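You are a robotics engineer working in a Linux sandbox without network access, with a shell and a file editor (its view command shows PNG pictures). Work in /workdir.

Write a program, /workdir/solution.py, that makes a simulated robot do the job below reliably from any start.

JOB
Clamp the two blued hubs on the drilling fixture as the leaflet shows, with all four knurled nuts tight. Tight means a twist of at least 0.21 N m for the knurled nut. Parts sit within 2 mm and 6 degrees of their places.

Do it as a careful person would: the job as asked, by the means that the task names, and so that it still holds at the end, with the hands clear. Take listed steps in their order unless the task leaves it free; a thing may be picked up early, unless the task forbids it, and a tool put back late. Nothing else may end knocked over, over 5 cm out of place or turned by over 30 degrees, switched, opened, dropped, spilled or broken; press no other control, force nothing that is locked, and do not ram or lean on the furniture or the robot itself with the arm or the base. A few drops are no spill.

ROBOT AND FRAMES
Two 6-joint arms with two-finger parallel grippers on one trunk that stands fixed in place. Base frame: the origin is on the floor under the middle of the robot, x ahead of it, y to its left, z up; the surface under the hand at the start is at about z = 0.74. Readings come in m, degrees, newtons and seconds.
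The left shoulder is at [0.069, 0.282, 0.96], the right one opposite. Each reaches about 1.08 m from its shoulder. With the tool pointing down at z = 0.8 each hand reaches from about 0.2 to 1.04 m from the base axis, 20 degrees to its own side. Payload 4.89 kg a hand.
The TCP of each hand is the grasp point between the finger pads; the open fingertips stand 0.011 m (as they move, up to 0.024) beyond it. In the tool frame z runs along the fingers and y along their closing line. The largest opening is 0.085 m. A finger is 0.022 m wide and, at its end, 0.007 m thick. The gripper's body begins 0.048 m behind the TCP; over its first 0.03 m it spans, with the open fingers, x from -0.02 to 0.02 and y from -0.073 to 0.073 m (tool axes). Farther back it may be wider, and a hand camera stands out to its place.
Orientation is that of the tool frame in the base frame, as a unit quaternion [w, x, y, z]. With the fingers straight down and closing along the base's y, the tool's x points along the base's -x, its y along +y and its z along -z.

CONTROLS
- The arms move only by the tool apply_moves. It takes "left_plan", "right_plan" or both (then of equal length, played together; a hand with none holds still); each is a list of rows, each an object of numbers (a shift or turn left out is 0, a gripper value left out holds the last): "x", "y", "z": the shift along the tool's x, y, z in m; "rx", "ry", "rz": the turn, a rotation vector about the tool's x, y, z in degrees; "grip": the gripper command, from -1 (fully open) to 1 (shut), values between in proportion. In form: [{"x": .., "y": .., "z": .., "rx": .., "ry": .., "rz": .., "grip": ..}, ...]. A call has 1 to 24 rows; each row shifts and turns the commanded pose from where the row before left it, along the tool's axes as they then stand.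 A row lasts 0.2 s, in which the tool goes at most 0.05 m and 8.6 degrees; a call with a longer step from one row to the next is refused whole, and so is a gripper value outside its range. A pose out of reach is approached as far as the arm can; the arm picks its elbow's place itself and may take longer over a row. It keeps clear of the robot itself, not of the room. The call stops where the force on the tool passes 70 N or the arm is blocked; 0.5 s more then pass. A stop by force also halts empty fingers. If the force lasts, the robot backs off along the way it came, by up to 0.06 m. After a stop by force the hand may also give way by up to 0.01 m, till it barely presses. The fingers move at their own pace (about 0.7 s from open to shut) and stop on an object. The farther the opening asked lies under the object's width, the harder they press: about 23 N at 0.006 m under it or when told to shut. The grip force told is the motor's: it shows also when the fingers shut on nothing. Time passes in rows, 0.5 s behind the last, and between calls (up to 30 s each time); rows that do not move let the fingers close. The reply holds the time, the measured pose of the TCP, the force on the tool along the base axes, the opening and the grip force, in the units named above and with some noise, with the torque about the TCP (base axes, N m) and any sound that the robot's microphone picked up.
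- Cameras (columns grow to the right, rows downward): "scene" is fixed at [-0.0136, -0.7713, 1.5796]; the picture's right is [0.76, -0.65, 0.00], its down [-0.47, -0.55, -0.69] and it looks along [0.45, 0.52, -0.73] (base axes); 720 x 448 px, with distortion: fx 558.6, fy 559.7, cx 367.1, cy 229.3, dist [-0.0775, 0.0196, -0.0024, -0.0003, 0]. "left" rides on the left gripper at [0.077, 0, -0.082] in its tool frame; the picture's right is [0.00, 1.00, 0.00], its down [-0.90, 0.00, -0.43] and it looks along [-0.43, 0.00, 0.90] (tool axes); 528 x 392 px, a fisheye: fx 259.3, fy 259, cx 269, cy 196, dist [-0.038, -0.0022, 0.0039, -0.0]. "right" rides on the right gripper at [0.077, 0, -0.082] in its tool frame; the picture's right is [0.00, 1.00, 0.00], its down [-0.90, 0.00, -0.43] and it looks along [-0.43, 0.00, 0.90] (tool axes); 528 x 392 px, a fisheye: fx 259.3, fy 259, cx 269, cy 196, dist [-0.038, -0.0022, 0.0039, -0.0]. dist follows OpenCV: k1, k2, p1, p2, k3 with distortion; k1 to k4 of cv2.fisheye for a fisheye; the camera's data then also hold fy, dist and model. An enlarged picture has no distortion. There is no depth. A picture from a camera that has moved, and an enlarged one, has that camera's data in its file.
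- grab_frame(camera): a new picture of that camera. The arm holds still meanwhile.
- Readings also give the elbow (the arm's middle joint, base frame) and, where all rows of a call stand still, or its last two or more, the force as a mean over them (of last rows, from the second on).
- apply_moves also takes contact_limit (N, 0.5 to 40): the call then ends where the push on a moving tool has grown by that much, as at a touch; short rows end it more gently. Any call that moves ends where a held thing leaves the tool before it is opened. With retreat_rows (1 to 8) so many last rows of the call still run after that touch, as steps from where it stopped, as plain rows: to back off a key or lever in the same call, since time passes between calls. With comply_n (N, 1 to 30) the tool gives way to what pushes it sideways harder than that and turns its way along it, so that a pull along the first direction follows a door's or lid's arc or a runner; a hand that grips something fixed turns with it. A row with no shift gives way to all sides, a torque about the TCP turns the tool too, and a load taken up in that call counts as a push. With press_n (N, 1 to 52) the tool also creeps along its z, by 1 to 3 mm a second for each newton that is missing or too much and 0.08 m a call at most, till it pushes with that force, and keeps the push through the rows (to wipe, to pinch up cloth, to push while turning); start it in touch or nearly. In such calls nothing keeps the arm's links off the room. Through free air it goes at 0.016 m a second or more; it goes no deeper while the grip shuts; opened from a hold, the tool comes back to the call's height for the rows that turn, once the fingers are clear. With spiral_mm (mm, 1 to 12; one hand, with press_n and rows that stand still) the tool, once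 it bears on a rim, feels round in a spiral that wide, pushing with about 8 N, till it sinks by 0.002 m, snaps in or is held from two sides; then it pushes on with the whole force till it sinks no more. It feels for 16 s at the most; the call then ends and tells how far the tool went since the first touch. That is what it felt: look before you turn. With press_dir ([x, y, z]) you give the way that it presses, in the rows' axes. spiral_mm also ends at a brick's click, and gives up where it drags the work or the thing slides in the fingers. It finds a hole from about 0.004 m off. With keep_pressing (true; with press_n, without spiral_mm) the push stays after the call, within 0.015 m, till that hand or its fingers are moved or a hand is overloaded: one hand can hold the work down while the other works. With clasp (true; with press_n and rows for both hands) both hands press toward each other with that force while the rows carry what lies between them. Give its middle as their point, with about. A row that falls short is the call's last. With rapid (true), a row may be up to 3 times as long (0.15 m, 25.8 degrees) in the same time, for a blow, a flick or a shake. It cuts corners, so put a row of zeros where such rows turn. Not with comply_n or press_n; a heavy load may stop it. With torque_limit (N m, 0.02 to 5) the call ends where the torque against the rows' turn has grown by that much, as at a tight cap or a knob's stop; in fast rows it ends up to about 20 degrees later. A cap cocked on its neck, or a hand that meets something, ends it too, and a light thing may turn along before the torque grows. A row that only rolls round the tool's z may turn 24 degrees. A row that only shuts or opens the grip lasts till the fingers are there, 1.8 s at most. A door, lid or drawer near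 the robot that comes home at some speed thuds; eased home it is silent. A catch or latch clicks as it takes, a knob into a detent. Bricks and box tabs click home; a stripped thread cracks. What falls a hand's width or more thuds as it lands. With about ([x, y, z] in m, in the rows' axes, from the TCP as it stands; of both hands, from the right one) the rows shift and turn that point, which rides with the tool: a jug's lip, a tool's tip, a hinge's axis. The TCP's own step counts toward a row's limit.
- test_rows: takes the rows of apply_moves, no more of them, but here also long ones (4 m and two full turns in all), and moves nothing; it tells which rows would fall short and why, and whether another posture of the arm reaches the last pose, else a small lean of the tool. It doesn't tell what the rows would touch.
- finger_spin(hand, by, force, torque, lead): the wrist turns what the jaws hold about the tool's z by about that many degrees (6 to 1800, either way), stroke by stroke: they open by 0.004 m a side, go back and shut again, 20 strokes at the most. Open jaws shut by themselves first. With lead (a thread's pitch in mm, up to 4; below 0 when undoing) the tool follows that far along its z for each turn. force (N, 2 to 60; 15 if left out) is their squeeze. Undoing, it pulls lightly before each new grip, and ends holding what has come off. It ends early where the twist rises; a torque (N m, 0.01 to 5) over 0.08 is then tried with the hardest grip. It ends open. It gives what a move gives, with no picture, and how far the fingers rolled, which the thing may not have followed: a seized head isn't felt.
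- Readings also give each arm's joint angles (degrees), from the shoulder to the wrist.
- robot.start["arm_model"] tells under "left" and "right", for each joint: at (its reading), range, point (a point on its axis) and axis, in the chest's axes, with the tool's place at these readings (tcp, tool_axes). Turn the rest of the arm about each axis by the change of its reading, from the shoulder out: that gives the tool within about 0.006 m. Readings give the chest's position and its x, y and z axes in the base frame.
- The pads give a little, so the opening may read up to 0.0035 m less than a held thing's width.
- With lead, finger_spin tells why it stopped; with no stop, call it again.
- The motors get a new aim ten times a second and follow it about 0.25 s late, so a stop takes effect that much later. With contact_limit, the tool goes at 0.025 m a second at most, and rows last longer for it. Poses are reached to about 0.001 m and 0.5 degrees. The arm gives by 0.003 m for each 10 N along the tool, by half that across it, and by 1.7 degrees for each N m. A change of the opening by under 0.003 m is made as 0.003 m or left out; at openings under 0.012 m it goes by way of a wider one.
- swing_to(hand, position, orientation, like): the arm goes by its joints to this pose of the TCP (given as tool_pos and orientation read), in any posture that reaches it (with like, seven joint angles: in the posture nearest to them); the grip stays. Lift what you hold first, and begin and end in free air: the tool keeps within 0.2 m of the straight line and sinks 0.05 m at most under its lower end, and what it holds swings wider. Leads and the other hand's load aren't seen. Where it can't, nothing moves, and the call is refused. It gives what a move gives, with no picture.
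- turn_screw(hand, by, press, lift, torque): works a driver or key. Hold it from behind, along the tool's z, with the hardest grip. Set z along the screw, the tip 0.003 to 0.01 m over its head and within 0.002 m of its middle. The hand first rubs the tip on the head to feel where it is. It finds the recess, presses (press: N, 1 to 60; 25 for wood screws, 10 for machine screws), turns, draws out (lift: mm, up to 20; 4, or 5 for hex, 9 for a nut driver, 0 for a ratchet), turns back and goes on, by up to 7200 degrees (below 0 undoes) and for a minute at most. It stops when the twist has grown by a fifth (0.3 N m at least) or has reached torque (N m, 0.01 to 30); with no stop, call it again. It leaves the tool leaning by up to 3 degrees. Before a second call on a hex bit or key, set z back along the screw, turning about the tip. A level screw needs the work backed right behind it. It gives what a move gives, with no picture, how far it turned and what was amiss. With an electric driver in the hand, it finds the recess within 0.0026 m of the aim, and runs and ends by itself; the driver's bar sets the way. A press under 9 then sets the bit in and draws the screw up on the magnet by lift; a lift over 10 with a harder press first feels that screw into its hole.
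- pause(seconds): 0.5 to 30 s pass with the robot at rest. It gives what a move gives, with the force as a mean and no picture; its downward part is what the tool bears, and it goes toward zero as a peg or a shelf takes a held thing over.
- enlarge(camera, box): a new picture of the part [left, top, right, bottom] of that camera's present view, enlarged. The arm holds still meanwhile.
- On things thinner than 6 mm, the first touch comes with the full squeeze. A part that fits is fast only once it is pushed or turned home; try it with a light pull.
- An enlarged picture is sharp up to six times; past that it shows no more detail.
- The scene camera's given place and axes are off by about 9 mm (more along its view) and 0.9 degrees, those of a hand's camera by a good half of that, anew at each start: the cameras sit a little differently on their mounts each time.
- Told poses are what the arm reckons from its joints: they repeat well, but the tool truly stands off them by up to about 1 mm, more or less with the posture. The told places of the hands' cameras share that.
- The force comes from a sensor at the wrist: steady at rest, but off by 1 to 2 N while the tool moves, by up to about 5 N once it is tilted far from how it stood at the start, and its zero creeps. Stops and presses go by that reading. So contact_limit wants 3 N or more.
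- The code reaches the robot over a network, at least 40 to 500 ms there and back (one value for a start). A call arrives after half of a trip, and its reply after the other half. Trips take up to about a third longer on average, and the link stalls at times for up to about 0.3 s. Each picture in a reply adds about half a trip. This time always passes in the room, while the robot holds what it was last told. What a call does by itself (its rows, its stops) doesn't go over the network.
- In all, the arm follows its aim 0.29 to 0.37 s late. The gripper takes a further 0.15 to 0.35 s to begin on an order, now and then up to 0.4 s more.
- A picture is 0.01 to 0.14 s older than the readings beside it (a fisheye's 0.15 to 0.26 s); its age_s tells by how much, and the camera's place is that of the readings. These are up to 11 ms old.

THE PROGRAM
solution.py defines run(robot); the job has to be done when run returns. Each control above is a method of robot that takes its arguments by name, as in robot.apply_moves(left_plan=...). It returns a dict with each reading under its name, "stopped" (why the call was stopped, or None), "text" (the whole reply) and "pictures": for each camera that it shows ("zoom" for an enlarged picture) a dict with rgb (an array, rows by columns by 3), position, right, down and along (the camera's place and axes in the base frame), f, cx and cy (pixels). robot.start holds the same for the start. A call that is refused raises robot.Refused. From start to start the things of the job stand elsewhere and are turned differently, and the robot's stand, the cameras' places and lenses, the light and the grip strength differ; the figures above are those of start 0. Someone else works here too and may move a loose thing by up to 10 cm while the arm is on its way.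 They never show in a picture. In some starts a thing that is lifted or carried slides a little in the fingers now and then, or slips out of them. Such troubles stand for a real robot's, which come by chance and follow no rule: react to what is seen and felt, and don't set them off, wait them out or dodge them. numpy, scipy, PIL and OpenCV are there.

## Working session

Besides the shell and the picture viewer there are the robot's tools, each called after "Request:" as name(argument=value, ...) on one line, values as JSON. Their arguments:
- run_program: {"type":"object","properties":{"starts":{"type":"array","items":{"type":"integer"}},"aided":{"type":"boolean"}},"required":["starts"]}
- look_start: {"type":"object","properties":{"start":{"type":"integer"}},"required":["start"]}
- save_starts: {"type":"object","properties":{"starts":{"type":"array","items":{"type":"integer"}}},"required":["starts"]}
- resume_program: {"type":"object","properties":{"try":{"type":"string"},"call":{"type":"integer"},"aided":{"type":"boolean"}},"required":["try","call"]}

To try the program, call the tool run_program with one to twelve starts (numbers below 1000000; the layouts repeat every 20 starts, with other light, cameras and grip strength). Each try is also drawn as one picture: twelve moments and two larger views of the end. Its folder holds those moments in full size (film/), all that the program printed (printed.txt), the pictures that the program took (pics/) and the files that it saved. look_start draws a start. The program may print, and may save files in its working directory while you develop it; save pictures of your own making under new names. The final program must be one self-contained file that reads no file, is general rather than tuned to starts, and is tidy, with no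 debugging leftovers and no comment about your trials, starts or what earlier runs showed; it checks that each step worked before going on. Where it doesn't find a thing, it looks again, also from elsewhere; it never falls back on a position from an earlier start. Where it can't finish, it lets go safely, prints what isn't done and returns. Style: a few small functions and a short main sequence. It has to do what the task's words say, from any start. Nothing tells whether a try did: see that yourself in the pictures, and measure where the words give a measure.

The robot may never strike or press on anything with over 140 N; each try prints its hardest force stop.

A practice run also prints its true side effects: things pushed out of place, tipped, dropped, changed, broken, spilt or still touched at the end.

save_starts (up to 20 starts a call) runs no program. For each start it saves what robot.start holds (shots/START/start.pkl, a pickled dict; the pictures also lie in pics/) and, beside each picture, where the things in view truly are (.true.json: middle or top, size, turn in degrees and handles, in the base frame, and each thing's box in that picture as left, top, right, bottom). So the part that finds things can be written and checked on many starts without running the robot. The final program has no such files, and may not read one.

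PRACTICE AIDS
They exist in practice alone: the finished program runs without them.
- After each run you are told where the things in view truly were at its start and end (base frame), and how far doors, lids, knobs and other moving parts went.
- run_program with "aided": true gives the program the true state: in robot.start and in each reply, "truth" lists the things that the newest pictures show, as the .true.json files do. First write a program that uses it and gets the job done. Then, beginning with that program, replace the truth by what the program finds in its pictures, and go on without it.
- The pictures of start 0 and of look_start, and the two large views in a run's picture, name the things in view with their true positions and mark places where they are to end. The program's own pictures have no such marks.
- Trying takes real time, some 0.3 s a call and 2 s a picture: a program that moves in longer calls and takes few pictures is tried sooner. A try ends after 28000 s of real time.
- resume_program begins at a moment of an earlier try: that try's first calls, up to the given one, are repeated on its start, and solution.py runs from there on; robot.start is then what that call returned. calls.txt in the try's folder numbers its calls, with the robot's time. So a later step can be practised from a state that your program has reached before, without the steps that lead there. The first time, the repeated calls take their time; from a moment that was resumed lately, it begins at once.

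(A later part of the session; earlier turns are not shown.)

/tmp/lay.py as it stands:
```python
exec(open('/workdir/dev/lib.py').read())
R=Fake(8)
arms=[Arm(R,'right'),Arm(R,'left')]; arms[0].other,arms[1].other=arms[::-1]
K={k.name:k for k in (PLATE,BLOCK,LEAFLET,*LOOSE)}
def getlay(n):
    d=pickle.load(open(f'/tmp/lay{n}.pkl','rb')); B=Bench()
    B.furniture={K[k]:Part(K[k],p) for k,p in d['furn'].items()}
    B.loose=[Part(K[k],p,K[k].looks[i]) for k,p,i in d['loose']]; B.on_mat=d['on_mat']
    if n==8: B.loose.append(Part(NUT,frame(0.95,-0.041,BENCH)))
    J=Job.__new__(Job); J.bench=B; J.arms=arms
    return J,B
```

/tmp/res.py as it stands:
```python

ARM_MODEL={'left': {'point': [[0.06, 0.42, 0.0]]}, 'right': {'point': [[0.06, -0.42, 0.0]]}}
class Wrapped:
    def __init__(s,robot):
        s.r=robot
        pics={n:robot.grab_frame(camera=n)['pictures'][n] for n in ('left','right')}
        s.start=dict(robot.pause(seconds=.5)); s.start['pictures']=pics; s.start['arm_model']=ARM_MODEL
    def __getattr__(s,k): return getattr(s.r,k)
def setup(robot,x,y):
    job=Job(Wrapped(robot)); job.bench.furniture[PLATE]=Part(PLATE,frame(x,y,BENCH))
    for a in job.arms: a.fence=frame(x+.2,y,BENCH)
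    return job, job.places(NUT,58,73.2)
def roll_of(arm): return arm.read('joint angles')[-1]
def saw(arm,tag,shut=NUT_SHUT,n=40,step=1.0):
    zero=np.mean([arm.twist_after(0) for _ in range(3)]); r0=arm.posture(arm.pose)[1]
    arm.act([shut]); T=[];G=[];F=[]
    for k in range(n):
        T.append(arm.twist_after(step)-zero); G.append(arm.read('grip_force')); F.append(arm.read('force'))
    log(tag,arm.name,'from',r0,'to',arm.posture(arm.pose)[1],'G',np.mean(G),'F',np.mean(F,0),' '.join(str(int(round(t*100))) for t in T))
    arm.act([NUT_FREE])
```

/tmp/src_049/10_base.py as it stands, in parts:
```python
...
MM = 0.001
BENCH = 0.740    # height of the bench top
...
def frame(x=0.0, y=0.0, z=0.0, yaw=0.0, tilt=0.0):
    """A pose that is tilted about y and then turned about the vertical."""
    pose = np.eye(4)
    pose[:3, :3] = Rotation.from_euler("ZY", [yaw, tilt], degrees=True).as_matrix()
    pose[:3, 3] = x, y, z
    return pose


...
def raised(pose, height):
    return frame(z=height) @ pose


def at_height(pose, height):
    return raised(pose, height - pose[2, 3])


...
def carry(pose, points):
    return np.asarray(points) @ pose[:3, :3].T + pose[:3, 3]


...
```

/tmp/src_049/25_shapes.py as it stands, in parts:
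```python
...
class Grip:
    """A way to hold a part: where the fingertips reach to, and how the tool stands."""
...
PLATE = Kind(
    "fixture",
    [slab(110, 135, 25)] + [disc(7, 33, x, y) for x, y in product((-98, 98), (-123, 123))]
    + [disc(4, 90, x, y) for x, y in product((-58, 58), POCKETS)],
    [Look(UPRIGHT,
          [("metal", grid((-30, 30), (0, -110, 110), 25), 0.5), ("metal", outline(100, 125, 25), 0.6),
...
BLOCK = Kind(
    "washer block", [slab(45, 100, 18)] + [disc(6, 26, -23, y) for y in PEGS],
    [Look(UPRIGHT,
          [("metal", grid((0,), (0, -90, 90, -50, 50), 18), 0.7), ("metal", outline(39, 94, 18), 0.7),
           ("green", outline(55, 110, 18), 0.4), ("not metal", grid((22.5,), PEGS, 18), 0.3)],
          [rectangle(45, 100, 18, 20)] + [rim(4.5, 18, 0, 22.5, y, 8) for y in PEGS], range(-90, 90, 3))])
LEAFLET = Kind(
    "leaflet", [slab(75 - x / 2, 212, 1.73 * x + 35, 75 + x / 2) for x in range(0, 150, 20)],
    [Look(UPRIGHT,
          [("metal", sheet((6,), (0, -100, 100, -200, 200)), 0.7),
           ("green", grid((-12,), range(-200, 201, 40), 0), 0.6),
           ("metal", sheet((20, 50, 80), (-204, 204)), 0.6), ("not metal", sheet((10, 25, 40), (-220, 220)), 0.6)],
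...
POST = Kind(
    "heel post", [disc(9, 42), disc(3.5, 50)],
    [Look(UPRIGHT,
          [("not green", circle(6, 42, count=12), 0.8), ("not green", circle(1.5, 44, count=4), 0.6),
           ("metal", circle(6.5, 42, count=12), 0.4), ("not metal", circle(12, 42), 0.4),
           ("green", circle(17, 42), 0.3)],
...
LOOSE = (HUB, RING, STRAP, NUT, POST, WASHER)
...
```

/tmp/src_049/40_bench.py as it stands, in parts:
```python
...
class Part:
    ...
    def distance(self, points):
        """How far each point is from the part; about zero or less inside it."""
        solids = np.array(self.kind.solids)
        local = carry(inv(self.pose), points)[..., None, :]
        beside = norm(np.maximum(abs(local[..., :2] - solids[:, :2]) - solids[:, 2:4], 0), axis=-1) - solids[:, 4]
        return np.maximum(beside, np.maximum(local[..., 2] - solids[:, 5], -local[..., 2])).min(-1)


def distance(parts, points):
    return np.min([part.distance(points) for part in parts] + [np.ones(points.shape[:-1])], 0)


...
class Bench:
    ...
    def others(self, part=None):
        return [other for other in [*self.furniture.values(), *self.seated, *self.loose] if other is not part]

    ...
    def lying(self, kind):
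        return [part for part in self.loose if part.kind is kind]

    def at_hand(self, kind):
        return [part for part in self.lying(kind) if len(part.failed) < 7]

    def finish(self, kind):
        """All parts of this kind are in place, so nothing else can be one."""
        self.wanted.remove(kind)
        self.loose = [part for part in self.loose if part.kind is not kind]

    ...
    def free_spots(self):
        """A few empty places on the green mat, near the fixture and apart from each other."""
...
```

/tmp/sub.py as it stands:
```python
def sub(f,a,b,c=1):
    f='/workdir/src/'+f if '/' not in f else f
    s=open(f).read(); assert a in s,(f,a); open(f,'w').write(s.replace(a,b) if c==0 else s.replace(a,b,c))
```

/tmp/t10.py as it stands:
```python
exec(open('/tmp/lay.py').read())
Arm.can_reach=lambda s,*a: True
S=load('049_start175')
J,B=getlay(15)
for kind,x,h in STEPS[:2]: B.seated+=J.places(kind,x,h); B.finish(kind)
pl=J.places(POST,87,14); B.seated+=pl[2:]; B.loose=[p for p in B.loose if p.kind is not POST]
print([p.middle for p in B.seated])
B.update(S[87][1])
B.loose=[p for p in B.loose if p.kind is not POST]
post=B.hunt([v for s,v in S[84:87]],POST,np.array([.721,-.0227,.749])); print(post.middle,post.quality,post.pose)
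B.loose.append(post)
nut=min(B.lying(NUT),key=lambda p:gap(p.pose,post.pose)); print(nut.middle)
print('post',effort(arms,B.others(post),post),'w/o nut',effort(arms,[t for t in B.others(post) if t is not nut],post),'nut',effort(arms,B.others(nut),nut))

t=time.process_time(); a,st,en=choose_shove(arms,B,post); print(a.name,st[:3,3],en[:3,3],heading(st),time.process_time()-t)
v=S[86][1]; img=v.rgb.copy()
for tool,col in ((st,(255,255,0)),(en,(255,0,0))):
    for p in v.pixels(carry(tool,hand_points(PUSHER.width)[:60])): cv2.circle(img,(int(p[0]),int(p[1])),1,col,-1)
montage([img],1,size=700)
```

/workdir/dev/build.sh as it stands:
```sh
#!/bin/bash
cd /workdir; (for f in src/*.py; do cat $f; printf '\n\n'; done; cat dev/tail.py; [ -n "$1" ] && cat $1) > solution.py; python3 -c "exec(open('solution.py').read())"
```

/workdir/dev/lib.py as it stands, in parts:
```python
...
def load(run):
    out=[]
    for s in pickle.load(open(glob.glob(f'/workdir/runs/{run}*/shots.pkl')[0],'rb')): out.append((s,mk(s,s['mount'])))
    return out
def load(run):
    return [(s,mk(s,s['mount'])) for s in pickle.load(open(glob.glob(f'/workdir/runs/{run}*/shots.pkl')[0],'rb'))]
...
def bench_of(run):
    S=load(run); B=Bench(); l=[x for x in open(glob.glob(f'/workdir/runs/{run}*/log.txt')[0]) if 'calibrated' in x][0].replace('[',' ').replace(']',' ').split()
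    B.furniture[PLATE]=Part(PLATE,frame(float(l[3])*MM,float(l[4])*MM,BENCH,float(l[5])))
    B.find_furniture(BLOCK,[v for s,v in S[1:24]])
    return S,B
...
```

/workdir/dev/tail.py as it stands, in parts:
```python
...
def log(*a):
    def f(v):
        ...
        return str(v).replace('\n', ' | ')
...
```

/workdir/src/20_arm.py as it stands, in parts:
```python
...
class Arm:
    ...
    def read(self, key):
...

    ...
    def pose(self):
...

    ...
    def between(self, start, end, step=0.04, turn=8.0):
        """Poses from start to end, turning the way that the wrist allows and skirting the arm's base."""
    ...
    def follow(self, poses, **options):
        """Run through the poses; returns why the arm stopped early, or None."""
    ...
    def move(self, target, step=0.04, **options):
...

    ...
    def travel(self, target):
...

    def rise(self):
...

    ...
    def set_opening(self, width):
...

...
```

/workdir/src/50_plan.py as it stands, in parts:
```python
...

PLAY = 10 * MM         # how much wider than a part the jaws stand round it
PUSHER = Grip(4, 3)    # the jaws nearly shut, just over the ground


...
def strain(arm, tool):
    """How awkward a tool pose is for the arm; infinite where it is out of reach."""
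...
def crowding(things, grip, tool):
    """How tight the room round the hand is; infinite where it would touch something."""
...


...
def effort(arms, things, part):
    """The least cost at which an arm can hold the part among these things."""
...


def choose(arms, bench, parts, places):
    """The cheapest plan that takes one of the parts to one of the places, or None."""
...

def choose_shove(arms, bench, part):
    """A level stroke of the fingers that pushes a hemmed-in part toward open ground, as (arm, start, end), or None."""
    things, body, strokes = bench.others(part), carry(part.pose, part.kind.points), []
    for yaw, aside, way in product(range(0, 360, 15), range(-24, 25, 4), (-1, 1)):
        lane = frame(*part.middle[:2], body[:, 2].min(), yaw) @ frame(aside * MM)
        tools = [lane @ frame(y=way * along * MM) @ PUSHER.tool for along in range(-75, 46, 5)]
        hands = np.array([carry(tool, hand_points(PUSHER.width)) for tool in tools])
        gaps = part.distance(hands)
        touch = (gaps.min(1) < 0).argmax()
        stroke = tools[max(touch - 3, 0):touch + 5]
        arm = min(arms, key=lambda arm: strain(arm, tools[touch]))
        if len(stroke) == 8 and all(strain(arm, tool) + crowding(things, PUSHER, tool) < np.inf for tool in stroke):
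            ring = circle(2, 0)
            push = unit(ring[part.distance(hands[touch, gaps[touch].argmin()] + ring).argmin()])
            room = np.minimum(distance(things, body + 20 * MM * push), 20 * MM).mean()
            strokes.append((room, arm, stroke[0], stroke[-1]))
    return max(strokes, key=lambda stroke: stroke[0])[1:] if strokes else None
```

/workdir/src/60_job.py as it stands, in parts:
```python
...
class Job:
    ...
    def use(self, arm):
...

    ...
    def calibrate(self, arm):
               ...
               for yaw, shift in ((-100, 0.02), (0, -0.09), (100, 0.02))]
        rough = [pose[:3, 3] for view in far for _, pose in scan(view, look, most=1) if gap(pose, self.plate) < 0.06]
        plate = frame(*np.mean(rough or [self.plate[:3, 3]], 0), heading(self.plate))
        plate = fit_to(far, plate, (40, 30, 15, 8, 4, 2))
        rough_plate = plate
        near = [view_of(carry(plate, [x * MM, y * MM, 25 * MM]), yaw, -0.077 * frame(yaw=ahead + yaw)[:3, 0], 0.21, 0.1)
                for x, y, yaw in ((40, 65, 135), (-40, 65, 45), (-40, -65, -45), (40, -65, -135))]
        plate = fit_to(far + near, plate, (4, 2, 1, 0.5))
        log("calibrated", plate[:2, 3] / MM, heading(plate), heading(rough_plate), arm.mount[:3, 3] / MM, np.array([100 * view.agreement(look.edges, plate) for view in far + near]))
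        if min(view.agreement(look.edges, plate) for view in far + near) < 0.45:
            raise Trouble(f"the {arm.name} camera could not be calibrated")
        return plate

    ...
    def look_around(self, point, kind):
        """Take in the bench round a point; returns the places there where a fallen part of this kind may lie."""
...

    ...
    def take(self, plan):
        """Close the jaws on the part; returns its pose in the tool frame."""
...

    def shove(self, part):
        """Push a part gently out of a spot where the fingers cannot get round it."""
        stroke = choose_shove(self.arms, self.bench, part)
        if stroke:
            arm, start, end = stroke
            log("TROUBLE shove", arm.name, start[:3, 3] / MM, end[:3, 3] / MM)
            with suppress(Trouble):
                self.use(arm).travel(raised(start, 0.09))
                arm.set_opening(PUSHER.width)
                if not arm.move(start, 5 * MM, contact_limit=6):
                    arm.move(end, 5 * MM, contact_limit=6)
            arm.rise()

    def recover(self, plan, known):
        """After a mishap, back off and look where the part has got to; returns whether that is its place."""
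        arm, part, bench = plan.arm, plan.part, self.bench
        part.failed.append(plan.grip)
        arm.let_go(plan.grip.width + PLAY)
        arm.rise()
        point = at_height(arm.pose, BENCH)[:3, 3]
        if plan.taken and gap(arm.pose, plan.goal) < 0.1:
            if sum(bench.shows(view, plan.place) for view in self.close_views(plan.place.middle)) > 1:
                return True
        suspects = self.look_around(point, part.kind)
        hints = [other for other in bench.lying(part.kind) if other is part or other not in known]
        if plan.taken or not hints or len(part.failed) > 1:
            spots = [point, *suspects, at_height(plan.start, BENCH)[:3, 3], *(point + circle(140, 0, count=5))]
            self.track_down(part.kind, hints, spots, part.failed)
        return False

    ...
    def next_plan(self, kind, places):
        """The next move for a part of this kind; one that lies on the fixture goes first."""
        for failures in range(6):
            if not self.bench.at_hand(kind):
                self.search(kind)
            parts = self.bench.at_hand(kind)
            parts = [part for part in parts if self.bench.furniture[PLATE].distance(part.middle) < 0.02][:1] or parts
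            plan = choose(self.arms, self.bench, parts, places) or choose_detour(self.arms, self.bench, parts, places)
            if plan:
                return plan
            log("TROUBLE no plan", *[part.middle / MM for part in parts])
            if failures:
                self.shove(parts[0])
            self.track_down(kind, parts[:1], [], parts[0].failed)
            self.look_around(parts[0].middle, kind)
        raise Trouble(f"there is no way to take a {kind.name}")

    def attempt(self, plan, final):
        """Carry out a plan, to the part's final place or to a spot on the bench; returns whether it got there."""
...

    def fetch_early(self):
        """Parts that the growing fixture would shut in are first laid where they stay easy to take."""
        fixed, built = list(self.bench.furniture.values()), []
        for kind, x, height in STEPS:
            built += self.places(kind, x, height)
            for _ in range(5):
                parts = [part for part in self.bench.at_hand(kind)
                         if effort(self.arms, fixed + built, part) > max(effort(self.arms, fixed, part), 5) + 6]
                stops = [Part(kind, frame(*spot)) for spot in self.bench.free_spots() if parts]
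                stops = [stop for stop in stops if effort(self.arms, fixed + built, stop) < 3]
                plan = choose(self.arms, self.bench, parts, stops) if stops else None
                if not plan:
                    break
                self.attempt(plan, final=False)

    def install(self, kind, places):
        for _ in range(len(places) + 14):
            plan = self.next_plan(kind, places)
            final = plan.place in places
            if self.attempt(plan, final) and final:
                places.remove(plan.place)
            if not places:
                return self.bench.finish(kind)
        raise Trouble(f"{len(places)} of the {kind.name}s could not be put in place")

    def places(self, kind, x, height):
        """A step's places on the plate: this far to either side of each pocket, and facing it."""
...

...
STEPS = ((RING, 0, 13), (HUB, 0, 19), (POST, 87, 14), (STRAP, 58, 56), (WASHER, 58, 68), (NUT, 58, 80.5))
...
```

View /tmp/m.png

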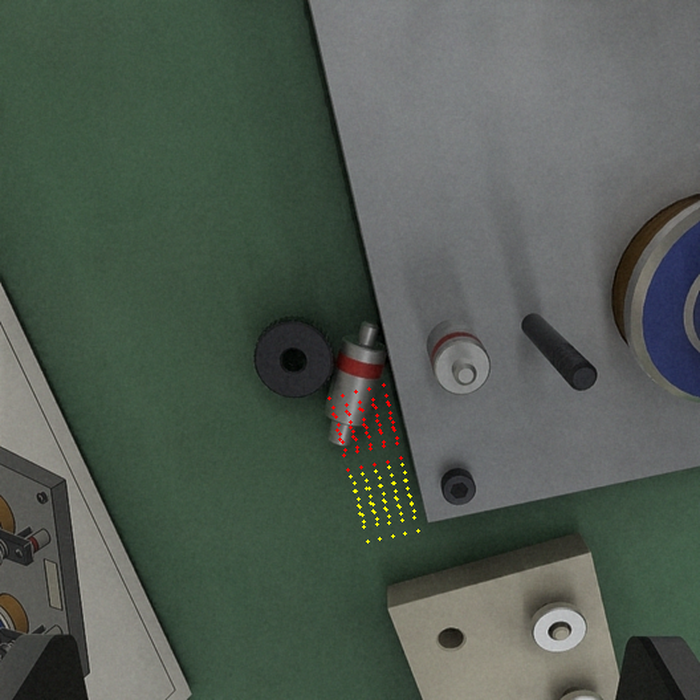

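```bash
cd /workdir; awk '$2>545 && $2<570' runs/049_start175/calls.txt; tail -8 runs/049_start175/calls.txt; grep -a calibrated runs/049_start175/log.txt; cat > /tmp/mkprobe.py <<'E'
# usage: mkprobe run layout body  -> /tmp/p2.py with the run's calibration as literals
exec(open('/tmp/lay.py').read())
run,n=sys.argv[1],int(sys.argv[2])
S=load(run); J,B=getlay(n)
mounts={s['hand']:s['mount'].tolist() for s,v in S}
cal=[[float(t) for t in x.replace('[',' ').replace(']',' ').split()[3:6]] for x in open(glob.glob(f'/workdir/runs/{run}*/log.txt')[0],errors='ignore') if 'calibrated' in x]
out=open('/tmp/res.py').read().split('def setup')[0]+f'''
def setup(robot):
    job=Job(Wrapped(robot)); B=job.bench; cal={cal}
    P=[frame(c[0]*MM,c[1]*MM,BENCH,c[2]) for c in cal]
    B.furniture[PLATE]=Part(PLATE,P[0])
    B.furniture[BLOCK]=Part(BLOCK,np.array({B.furniture[BLOCK].pose.tolist()}),quality=.8)
    B.furniture[LEAFLET]=Part(LEAFLET,np.array({B.furniture[LEAFLET].pose.tolist()}),quality=.8)
    B.on_mat[{np.flatnonzero(B.on_mat).tolist()}]=True
    K={{k.name:k for k in LOOSE}}
    B.loose=[Part(K[k],np.array(p),quality=.7) for k,p in {[(p.kind.name,p.pose.round(5).tolist()) for p in B.loose]}]
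    for a in job.arms: a.mount=np.array({mounts}[a.name]); a.fence=B.furniture[LEAFLET].pose
    job.arms[1].bias=P[0]@inv(P[1]); job.arms[1].aim=job.arms[1].pose
    return job,B
'''+open(sys.argv[3]).read()
open('/tmp/p2.py','w').write(out)
E
cat > /tmp/body.py <<'E'
def _run(robot):
    job,B=setup(robot)
    for kind,x,h in STEPS[:2]: B.seated+=job.places(kind,x,h); B.finish(kind)
    pl=job.places(POST,87,14); B.seated+=pl[2:]; B.loose=[p for p in B.loose if p.kind is not POST]
    job.look_around(np.array([.721,-.023,.749]),POST); job.look_around(np.array([.43,-.023,.749]),POST)
    log('TROUBLE posts',*[p.middle/MM for p in B.lying(POST)])
    job.install(POST,pl[:2])
E
python3 /tmp/mkprobe.py 049_start175 15 /tmp/body.py; dev/build.sh /tmp/p2.py
```

```text
249 545.5 s apply_moves
250 545.9 s enlarge
251 550.2 s apply_moves
252 550.5 s enlarge
279 678.4 s apply_moves
280 678.8 s enlarge
281 686.9 s apply_moves
282 690.3 s apply_moves
283 690.7 s enlarge
284 694.0 s apply_moves
285 695.2 s apply_moves
286 700.4 s apply_moves
41 #9 calibrated [595.2 -98.9] -0.05 0.01 [4.0 -1.7 12.2] [95.1 91.0 96.0 81.9 93.6 82.6 94.1]
108 #21 calibrated [594.8 -99.9] -0.03 0.08 [1.3 -1.4 2.0] [94.7 90.1 93.9 89.0 78.6 92.3 76.2]
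```

Request:
resume_program(try="049_start175", call=252)

```text
start 175: the program ran to its end; ended at 971 s after 97 calls; force stops 0; side effects: none; picture: runs/050_start175/film.png
truly, at the start (base frame, m): nest ring middle [0.433, -0.086, 0.756], turned 83.0 degrees; blued hub middle [0.437, -0.208, 0.776], turned 35.0 degrees; nest ring middle [0.443, 0.033, 0.756], turned 101.0 degrees; blued hub middle [0.541, -0.418, 0.776], turned 78.0 degrees; heel post middle [0.759, 0.271, 0.765], turned 11.0 degrees; strap clamp middle [0.559, -0.574, 0.746], turned 24.0 degrees; thick washer middle [0.647, 0.244, 0.768], turned -85.0 degrees; heel post middle [0.544, 0.388, 0.765], turned 136.0 degrees; strap clamp middle [0.725, -0.227, 0.746], turned -23.0 degrees; thick washer middle [0.651, 0.195, 0.768], turned -85.0 degrees; heel post middle [0.475, 0.284, 0.765], turned -143.0 degrees; strap clamp middle [0.685, -0.344, 0.746], turned -173.0 degrees; thick washer middle [0.656, 0.145, 0.768], turned -85.0 degrees; heel post middle [0.772, 0.074, 0.765], turned -86.0 degrees; strap clamp middle [0.641, -0.533, 0.746], turned 91.0 degrees; thick washer middle [0.66, 0.095, 0.768], turned -85.0 degrees
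truly, at the end (base frame, m): nest ring middle [0.595, -0.165, 0.769], turned 69.0 degrees; blued hub middle [0.595, -0.034, 0.795], turned 50.0 degrees; nest ring middle [0.595, -0.035, 0.769], turned 103.0 degrees; blued hub middle [0.596, -0.165, 0.795], turned 108.0 degrees; heel post middle [0.721, -0.061, 0.749], turned -30.0 degrees; strap clamp middle [0.559, -0.574, 0.746], turned 24.0 degrees; thick washer middle [0.647, 0.244, 0.768], turned -85.0 degrees; heel post middle [0.432, -0.022, 0.749], turned 30.0 degrees; strap clamp middle [0.725, -0.227, 0.746], turned -23.0 degrees; thick washer middle [0.651, 0.195, 0.768], turned -85.0 degrees; heel post middle [0.508, -0.035, 0.779], turned -173.0 degrees; strap clamp middle [0.685, -0.344, 0.746], turned -173.0 degrees; thick washer middle [0.656, 0.145, 0.768], turned -85.0 degrees; heel post middle [0.682, -0.035, 0.779], turned -101.0 degrees; strap clamp middle [0.641, -0.533, 0.746], turned 91.0 degrees; thick washer middle [0.66, 0.095, 0.768], turned -85.0 degrees
lan
    raise Trouble(f"there is no way to take a {kind.name}")
<run_path>.Trouble: there is no way to take a heel post
```

```bash
cd /workdir; d=$(ls -d runs/050*); grep -a -E "plan |TROUBLE|hunt|around|  at |Trace|Error|STOP" $d/log.txt | cut -c1-200 | tail -50
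```

```text
558 #1   around ('washer', [661.0, 96.0, 768.0], 0.96) ('knurled nut', [741.0, -39.0, 748.0], 0.82) ('heel post', [720.0, -22.0, 749.0], 0.78)
564 #2   around ('knurled nut', [470.0, 119.0, 748.0], 0.84) ('knurled nut', [517.0, 58.0, 748.0], 0.82) ('heel post', [432.0, -22.0, 749.0], 0.94)
564 #2 TROUBLE posts [720.3 -22.3 749.0] [432.2 -21.8 749.0]
564 #2 TROUBLE no plan [720.3 -22.3 749.0]
597 #5 hunt [720.3 -22.3 749.0] ([721.1, -22.6, 749.0], 1.11, 1, 90)
612 #6   around ('washer', [661.0, 96.0, 768.0], 0.96) ('knurled nut', [741.0, -39.0, 748.0], 0.82) ('heel post', [721.0, -22.0, 749.0], 0.8)
612 #6 TROUBLE no plan [720.7 -22.4 749.0]
612 #6 TROUBLE shove left [720.7 32.6 767.5] [720.7 -2.4 767.5]
666 #9 hunt [720.7 -22.4 749.0] ([721.8, -32.6, 749.0], 1.08, 1, 90)
681 #10   around ('washer', [661.0, 96.0, 768.0], 0.96) ('knurled nut', [744.0, -43.0, 748.0], 0.82) ('heel post', [722.0, -33.0, 749.0], 0.83)
681 #10 TROUBLE no plan [722.0 -32.6 749.0]
681 #10 TROUBLE shove left [718.0 22.4 767.5] [718.0 -12.6 767.5]
736 #13 hunt [722.0 -32.6 749.0] ([721.7, -44.0, 749.2], 1.11, 1, 90)
751 #14   around ('washer', [661.0, 97.0, 768.0], 0.96) ('knurled nut', [747.0, -47.0, 748.0], 0.82) ('heel post', [721.0, -44.0, 749.0], 0.87)
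751 #14 TROUBLE no plan [721.3 -43.7 749.0]
751 #14 TROUBLE shove right [745.3 5.9 767.5] [727.8 -24.4 767.5]
818 #17 hunt [721.3 -43.7 749.0] ([717.9, -64.0, 749.0], 1.06, 1, 90)
834 #18   around ('knurled nut', [748.0, -47.0, 748.0], 0.83) ('heel post', [718.0, -63.0, 749.0], 1.06)
834 #18 TROUBLE no plan [717.5 -63.5 749.0]
834 #18 TROUBLE shove right [721.5 -118.5 767.5] [721.5 -83.5 767.5]
885 #21 hunt [717.5 -63.5 749.0] ([719.7, -48.9, 749.0], 1.1, 1, 90)
902 #22   around ('knurled nut', [748.0, -48.0, 748.0], 0.83) ('heel post', [719.0, -48.0, 749.0], 0.63)
902 #22 TROUBLE no plan [719.1 -48.4 749.0]
902 #22 TROUBLE shove right [719.1 6.6 767.5] [719.1 -28.4 767.5]
954 #25 hunt [719.1 -48.4 749.0] ([721.0, -60.1, 749.0], 1.11, 1, 90)
970 #26   around ('knurled nut', [750.0, -49.0, 748.0], 0.83) ('heel post', [721.0, -60.0, 749.0], 0.72)
970 #26 Traceback (most recent call last): |   File "solution.py", line 1611, in run |     _run(robot) |     ~~~~^^^^^^^ |   File "solution.py", line 1650, in _run |     job.install(POST,pl[:2]) |    
```

```bash
cd /workdir; cat > /tmp/e4.py <<'E'
exec(open('/tmp/sub.py').read())
s=open('src/50_plan.py').read()
s=s[:s.index('def choose_shove')]+'''def choose_drag(arms, bench, part):
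    """A stroke of the fingertips on a part's top that rolls it toward open ground, as (arm, start, end), or None."""
    things, body, strokes = bench.others(part), carry(part.pose, part.kind.points), []
    top, axis = body[body[:, 2] > body[:, 2].max() - 0.5 * MM], part.pose[:3, 2]
    for point, yaw, reach, spin in product(top[::len(top) // 12 + 1], range(0, 360, 15), (5, 9, 15), (0, 180)):
        lane = frame(*point, yaw) @ frame((9 - reach) * MM)
        tools = [lane @ frame(share * reach * MM, yaw=spin) @ FINGERTIPS.tool for share in (0, 1, 2)]
        arm = min(arms, key=lambda arm: strain(arm, tools[0]))
        if all(strain(arm, tool) < np.inf and crowding(things, FINGERTIPS, tool) < np.inf for tool in tools):
            rolled = body + reach * MM * (lane[:3, 0] - (lane[:3, 0] @ axis) * axis)
            room = np.minimum(distance(things, rolled), 0.04).mean()
            strokes.append((room - 0.1 * norm(point - part.middle), arm, tools[0], tools[-1]))
    return max(strokes, key=lambda stroke: stroke[0])[1:] if strokes else None
'''
open('src/50_plan.py','w').write(s)
sub('50_plan.py','''PLAY = 10 * MM         # how much wider than a part the jaws stand round it
PUSHER = Grip(4, 3)    # the jaws nearly shut, just over the ground
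''','''PLAY = 10 * MM             # how much wider than a part the jaws stand round it
FINGERTIPS = Grip(4, 0)    # the jaws nearly shut, with their tips on a surface
''')
s=open('src/60_job.py').read()
a=s.index('    def shove(self'); b=s.index('    def recover(self')
s=s[:a]+'''    def drag(self, part):
        """Roll or slide a part under the fingertips, out of a spot where the fingers cannot get round it."""
        stroke = choose_drag(self.arms, self.bench, part)
        if stroke:
            arm, start, end = stroke
            log("TROUBLE drag", arm.name, start[:3, 3] / MM, end[:3, 3] / MM)
            with suppress(Trouble):
                self.use(arm).travel(raised(start, 0.08))
                arm.set_opening(FINGERTIPS.width)
                if arm.move(raised(start, -3 * MM), 5 * MM, contact_limit=4):
                    log("TROUBLE touched", arm.pose[:3, 3] / MM, arm.read("force"))
                    arm.follow([arm.aim] * 4 + arm.between(arm.aim, at_height(end, arm.aim[2, 3]), 3 * MM), press_n=5)
                    log("TROUBLE dragged", arm.pose[:3, 3] / MM, arm.read("force"))
            arm.rise()

'''+s[b:]
a=s.index('    def fetch_early(self'); b=s.index('    def install(self')
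s=s[:a]+'''    def set_aside(self, part, things):
        """Lay a part on a free spot, where it is easy to take among these things; returns whether a way was found."""
        stops = [Part(part.kind, frame(*spot)) for spot in self.bench.free_spots()]
        plan = choose(self.arms, self.bench, [part], [stop for stop in stops if effort(self.arms, things, stop) < 3])
        if plan:
            self.attempt(plan, final=False)
        return bool(plan)

    def loosen(self, part):
        """Make room round a hemmed-in part: take a neighbour on the mat away, or else draw the part itself out."""
        neighbours = [other for other in self.bench.loose
                      if other is not part and other.distance(part.middle) < 0.035 and other.pose[2, 3] < BENCH + 0.02]
        if not any(self.set_aside(other, self.bench.others(other)) for other in neighbours):
            self.drag(part)

    def fetch_early(self):
        """Parts that the growing fixture would shut in are first laid where they stay easy to take."""
        fixed, built = list(self.bench.furniture.values()), []
        for kind, x, height in STEPS:
            built += self.places(kind, x, height)
            for _ in range(5):
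                parts = [part for part in self.bench.at_hand(kind)
                         if effort(self.arms, fixed + built, part) > max(effort(self.arms, fixed, part), 5) + 6]
                if not any(self.set_aside(part, fixed + built) for part in parts):
                    break

'''+s[b:]
s=s.replace("self.shove(parts[0])","self.loosen(parts[0])")
open('src/60_job.py','w').write(s)
E
python3 /tmp/e4.py; sed -i 's/choose_shove(arms,B,post)/(B.loose.remove(nut) or choose_drag(arms,B,post))/; s/PUSHER/FINGERTIPS/' /tmp/t10.py; python3 /tmp/t10.py | tail -1; dev/build.sh /tmp/p2.py
```

```text
left [ 0.723 -0.01   0.782] [ 0.752 -0.017  0.782] -15.000000000000002 3.534712298999999
```

Request:
resume_program(try="049_start175", call=252)

```text
start 175: the program ran to its end; ended at 964 s after 142 calls; force stops 0; side effects: none; picture: runs/051_start175/film.png
truly, at the start (base frame, m): nest ring middle [0.433, -0.086, 0.756], turned 83.0 degrees; blued hub middle [0.437, -0.208, 0.776], turned 35.0 degrees; nest ring middle [0.443, 0.033, 0.756], turned 101.0 degrees; blued hub middle [0.541, -0.418, 0.776], turned 78.0 degrees; heel post middle [0.759, 0.271, 0.765], turned 11.0 degrees; strap clamp middle [0.559, -0.574, 0.746], turned 24.0 degrees; thick washer middle [0.647, 0.244, 0.768], turned -85.0 degrees; heel post middle [0.544, 0.388, 0.765], turned 136.0 degrees; strap clamp middle [0.725, -0.227, 0.746], turned -23.0 degrees; thick washer middle [0.651, 0.195, 0.768], turned -85.0 degrees; heel post middle [0.475, 0.284, 0.765], turned -143.0 degrees; strap clamp middle [0.685, -0.344, 0.746], turned -173.0 degrees; thick washer middle [0.656, 0.145, 0.768], turned -85.0 degrees; heel post middle [0.772, 0.074, 0.765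], turned -86.0 degrees; strap clamp middle [0.641, -0.533, 0.746], turned 91.0 degrees; thick washer middle [0.66, 0.095, 0.768], turned -85.0 degrees
truly, at the end (base frame, m): nest ring middle [0.595, -0.165, 0.769], turned 69.0 degrees; blued hub middle [0.595, -0.034, 0.795], turned 50.0 degrees; nest ring middle [0.595, -0.035, 0.769], turned 103.0 degrees; blued hub middle [0.596, -0.165, 0.795], turned 108.0 degrees; heel post middle [0.682, -0.165, 0.779], turned 87.0 degrees; thick washer middle [0.647, 0.244, 0.768], turned -85.0 degrees; heel post middle [0.508, -0.165, 0.779], turned 56.0 degrees; strap clamp middle [0.725, -0.227, 0.746], turned -23.0 degrees; thick washer middle [0.651, 0.195, 0.768], turned -85.0 degrees; heel post middle [0.508, -0.035, 0.779], turned -173.0 degrees; strap clamp middle [0.685, -0.344, 0.746], turned -173.0 degrees; thick washer middle [0.656, 0.145, 0.768], turned -85.0 degrees; heel post middle [0.682, -0.035, 0.779], turned -101.0 degrees; strap clamp middle [0.641, -0.533, 0.746], turned 91.0 degrees; thick washer middle [0.66, 0.095, 0.768], turned -85.0 degrees; knurled nut middle [0.469, 0.117, 0.748], turned 1.0 degrees
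```

```bash
cd /workdir; d=$(ls -d runs/051*); grep -a -E "plan |TROUBLE|hunt|around|  at |Trace|Error|STOP|fit" $d/log.txt | cut -c1-200 | tail -70
```

```text
558 #1   around ('washer', [661.0, 97.0, 768.0], 0.96) ('knurled nut', [741.0, -39.0, 748.0], 0.82) ('heel post', [721.0, -22.0, 749.0], 0.82)
564 #2   around ('knurled nut', [470.0, 119.0, 748.0], 0.85) ('knurled nut', [517.0, 58.0, 748.0], 0.82) ('heel post', [432.0, -22.0, 749.0], 1.0)
564 #2 TROUBLE posts [720.5 -22.3 749.0] [432.2 -21.7 749.0]
564 #2 TROUBLE no plan [720.5 -22.3 749.0]
596 #5 hunt [720.5 -22.3 749.0] ([721.1, -22.6, 749.0], 1.13, 1, 90)
610 #6   around ('washer', [661.0, 96.0, 768.0], 0.96) ('knurled nut', [741.0, -39.0, 748.0], 0.82) ('heel post', [721.0, -23.0, 749.0], 0.78)
610 #6 TROUBLE no plan [720.8 -22.7 749.0]
610 #6 plan knurled nut left [0.741 -0.039] 5.24 30.00 0 0 [0.560 0.120] 0
636 #8 STOP 650.40 left ['follow', 'move', 'lower', 'seat'] stopped in row 5 (left hand): the force on the tool changed by as much as was asked; the commanded pose now lies on the row's line, as far a
671 #12 hunt [720.8 -23.1 749.0] ([720.9, -22.8, 749.0], 1.19, 1, 90)
683 #13   around ('washer', [661.0, 96.0, 768.0], 0.96) ('heel post', [720.0, -23.0, 749.0], 0.89)
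683 #13 TROUBLE no plan [720.5 -22.8 749.0]
683 #13 TROUBLE drag right [722.0 -11.3 782.3] [752.0 -11.3 782.3]
683 #13 STOP 719.30 right ['follow', 'move', 'drag', 'loosen'] stopped in row 18 (right hand): the force on the tool changed by as much as was asked; the commanded pose now lies on the row's line, as 
683 #13 TROUBLE touched [721.5 -10.9 781.7] [-0.7 0.9 1.4]
683 #13 TROUBLE dragged [753.0 -11.2 781.7] [-0.4 -0.4 4.6]
683 #13 STOP 725.40 right ['follow', 'move', 'rise', 'drag'] stopped in row 3 (right hand): the held thing left the tool; the commanded pose is now the measured one [752.6 -11.5 844.7] [0.9 0.4 0.0]
740 #16 hunt [720.5 -22.8 749.0] ([740.4, -18.3, 749.0], 1.34, 1, 90)
755 #17   around ('washer', [660.0, 97.0, 768.0], 0.97) ('heel post', [740.0, -18.0, 749.0], 1.01)
755 #17 plan heel post right [0.419 -0.000] 33.60 18.00 0 27 [0.400 0.060] 1
800 #20 plan heel post left [0.400 0.060] 17.95 18.00 -30 0 [0.508 -0.164] True
823 #22 TROUBLE the heel post is not where it was
836 #23   around ('knurled nut', [470.0, 119.0, 748.0], 0.88) ('knurled nut', [516.0, 58.0, 748.0], 0.84) ('heel post', [387.0, 40.0, 749.0], 0.97)
836 #23 plan heel post left [0.399 0.062] 22.99 18.00 -45 0 [0.508 -0.164] True
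863 #26   fit 0 [-0.1 -0.7 0.4] 0.22
863 #26   fit 0 [-1.3 1.0 -0.6] 0.34
863 #26   fit 2 [-5.2 4.7 -2.0] -0.05
863 #26   fit 4 [3.8 -3.1 -5.1] 0.28
863 #26   fit 0 [0.4 -2.7 -0.2] 0.35
874 #27 plan heel post right [0.752 0.004] 38.38 18.00 0 15 [0.780 -0.100] 1
922 #30 plan heel post right [0.780 -0.100] 21.50 18.00 -45 0 [0.682 -0.164] True
952 #33   fit 0 [0.3 1.1 0.8] 0.15
952 #33   fit 0 [4.2 -5.5 0.3] 0.18
952 #33   fit 2 [-0.1 1.9 -1.9] -0.14
952 #33   fit 4 [-0.6 2.0 -3.7] 0.29
952 #33   fit 0 [-0.6 2.2 1.2] 0.37
```

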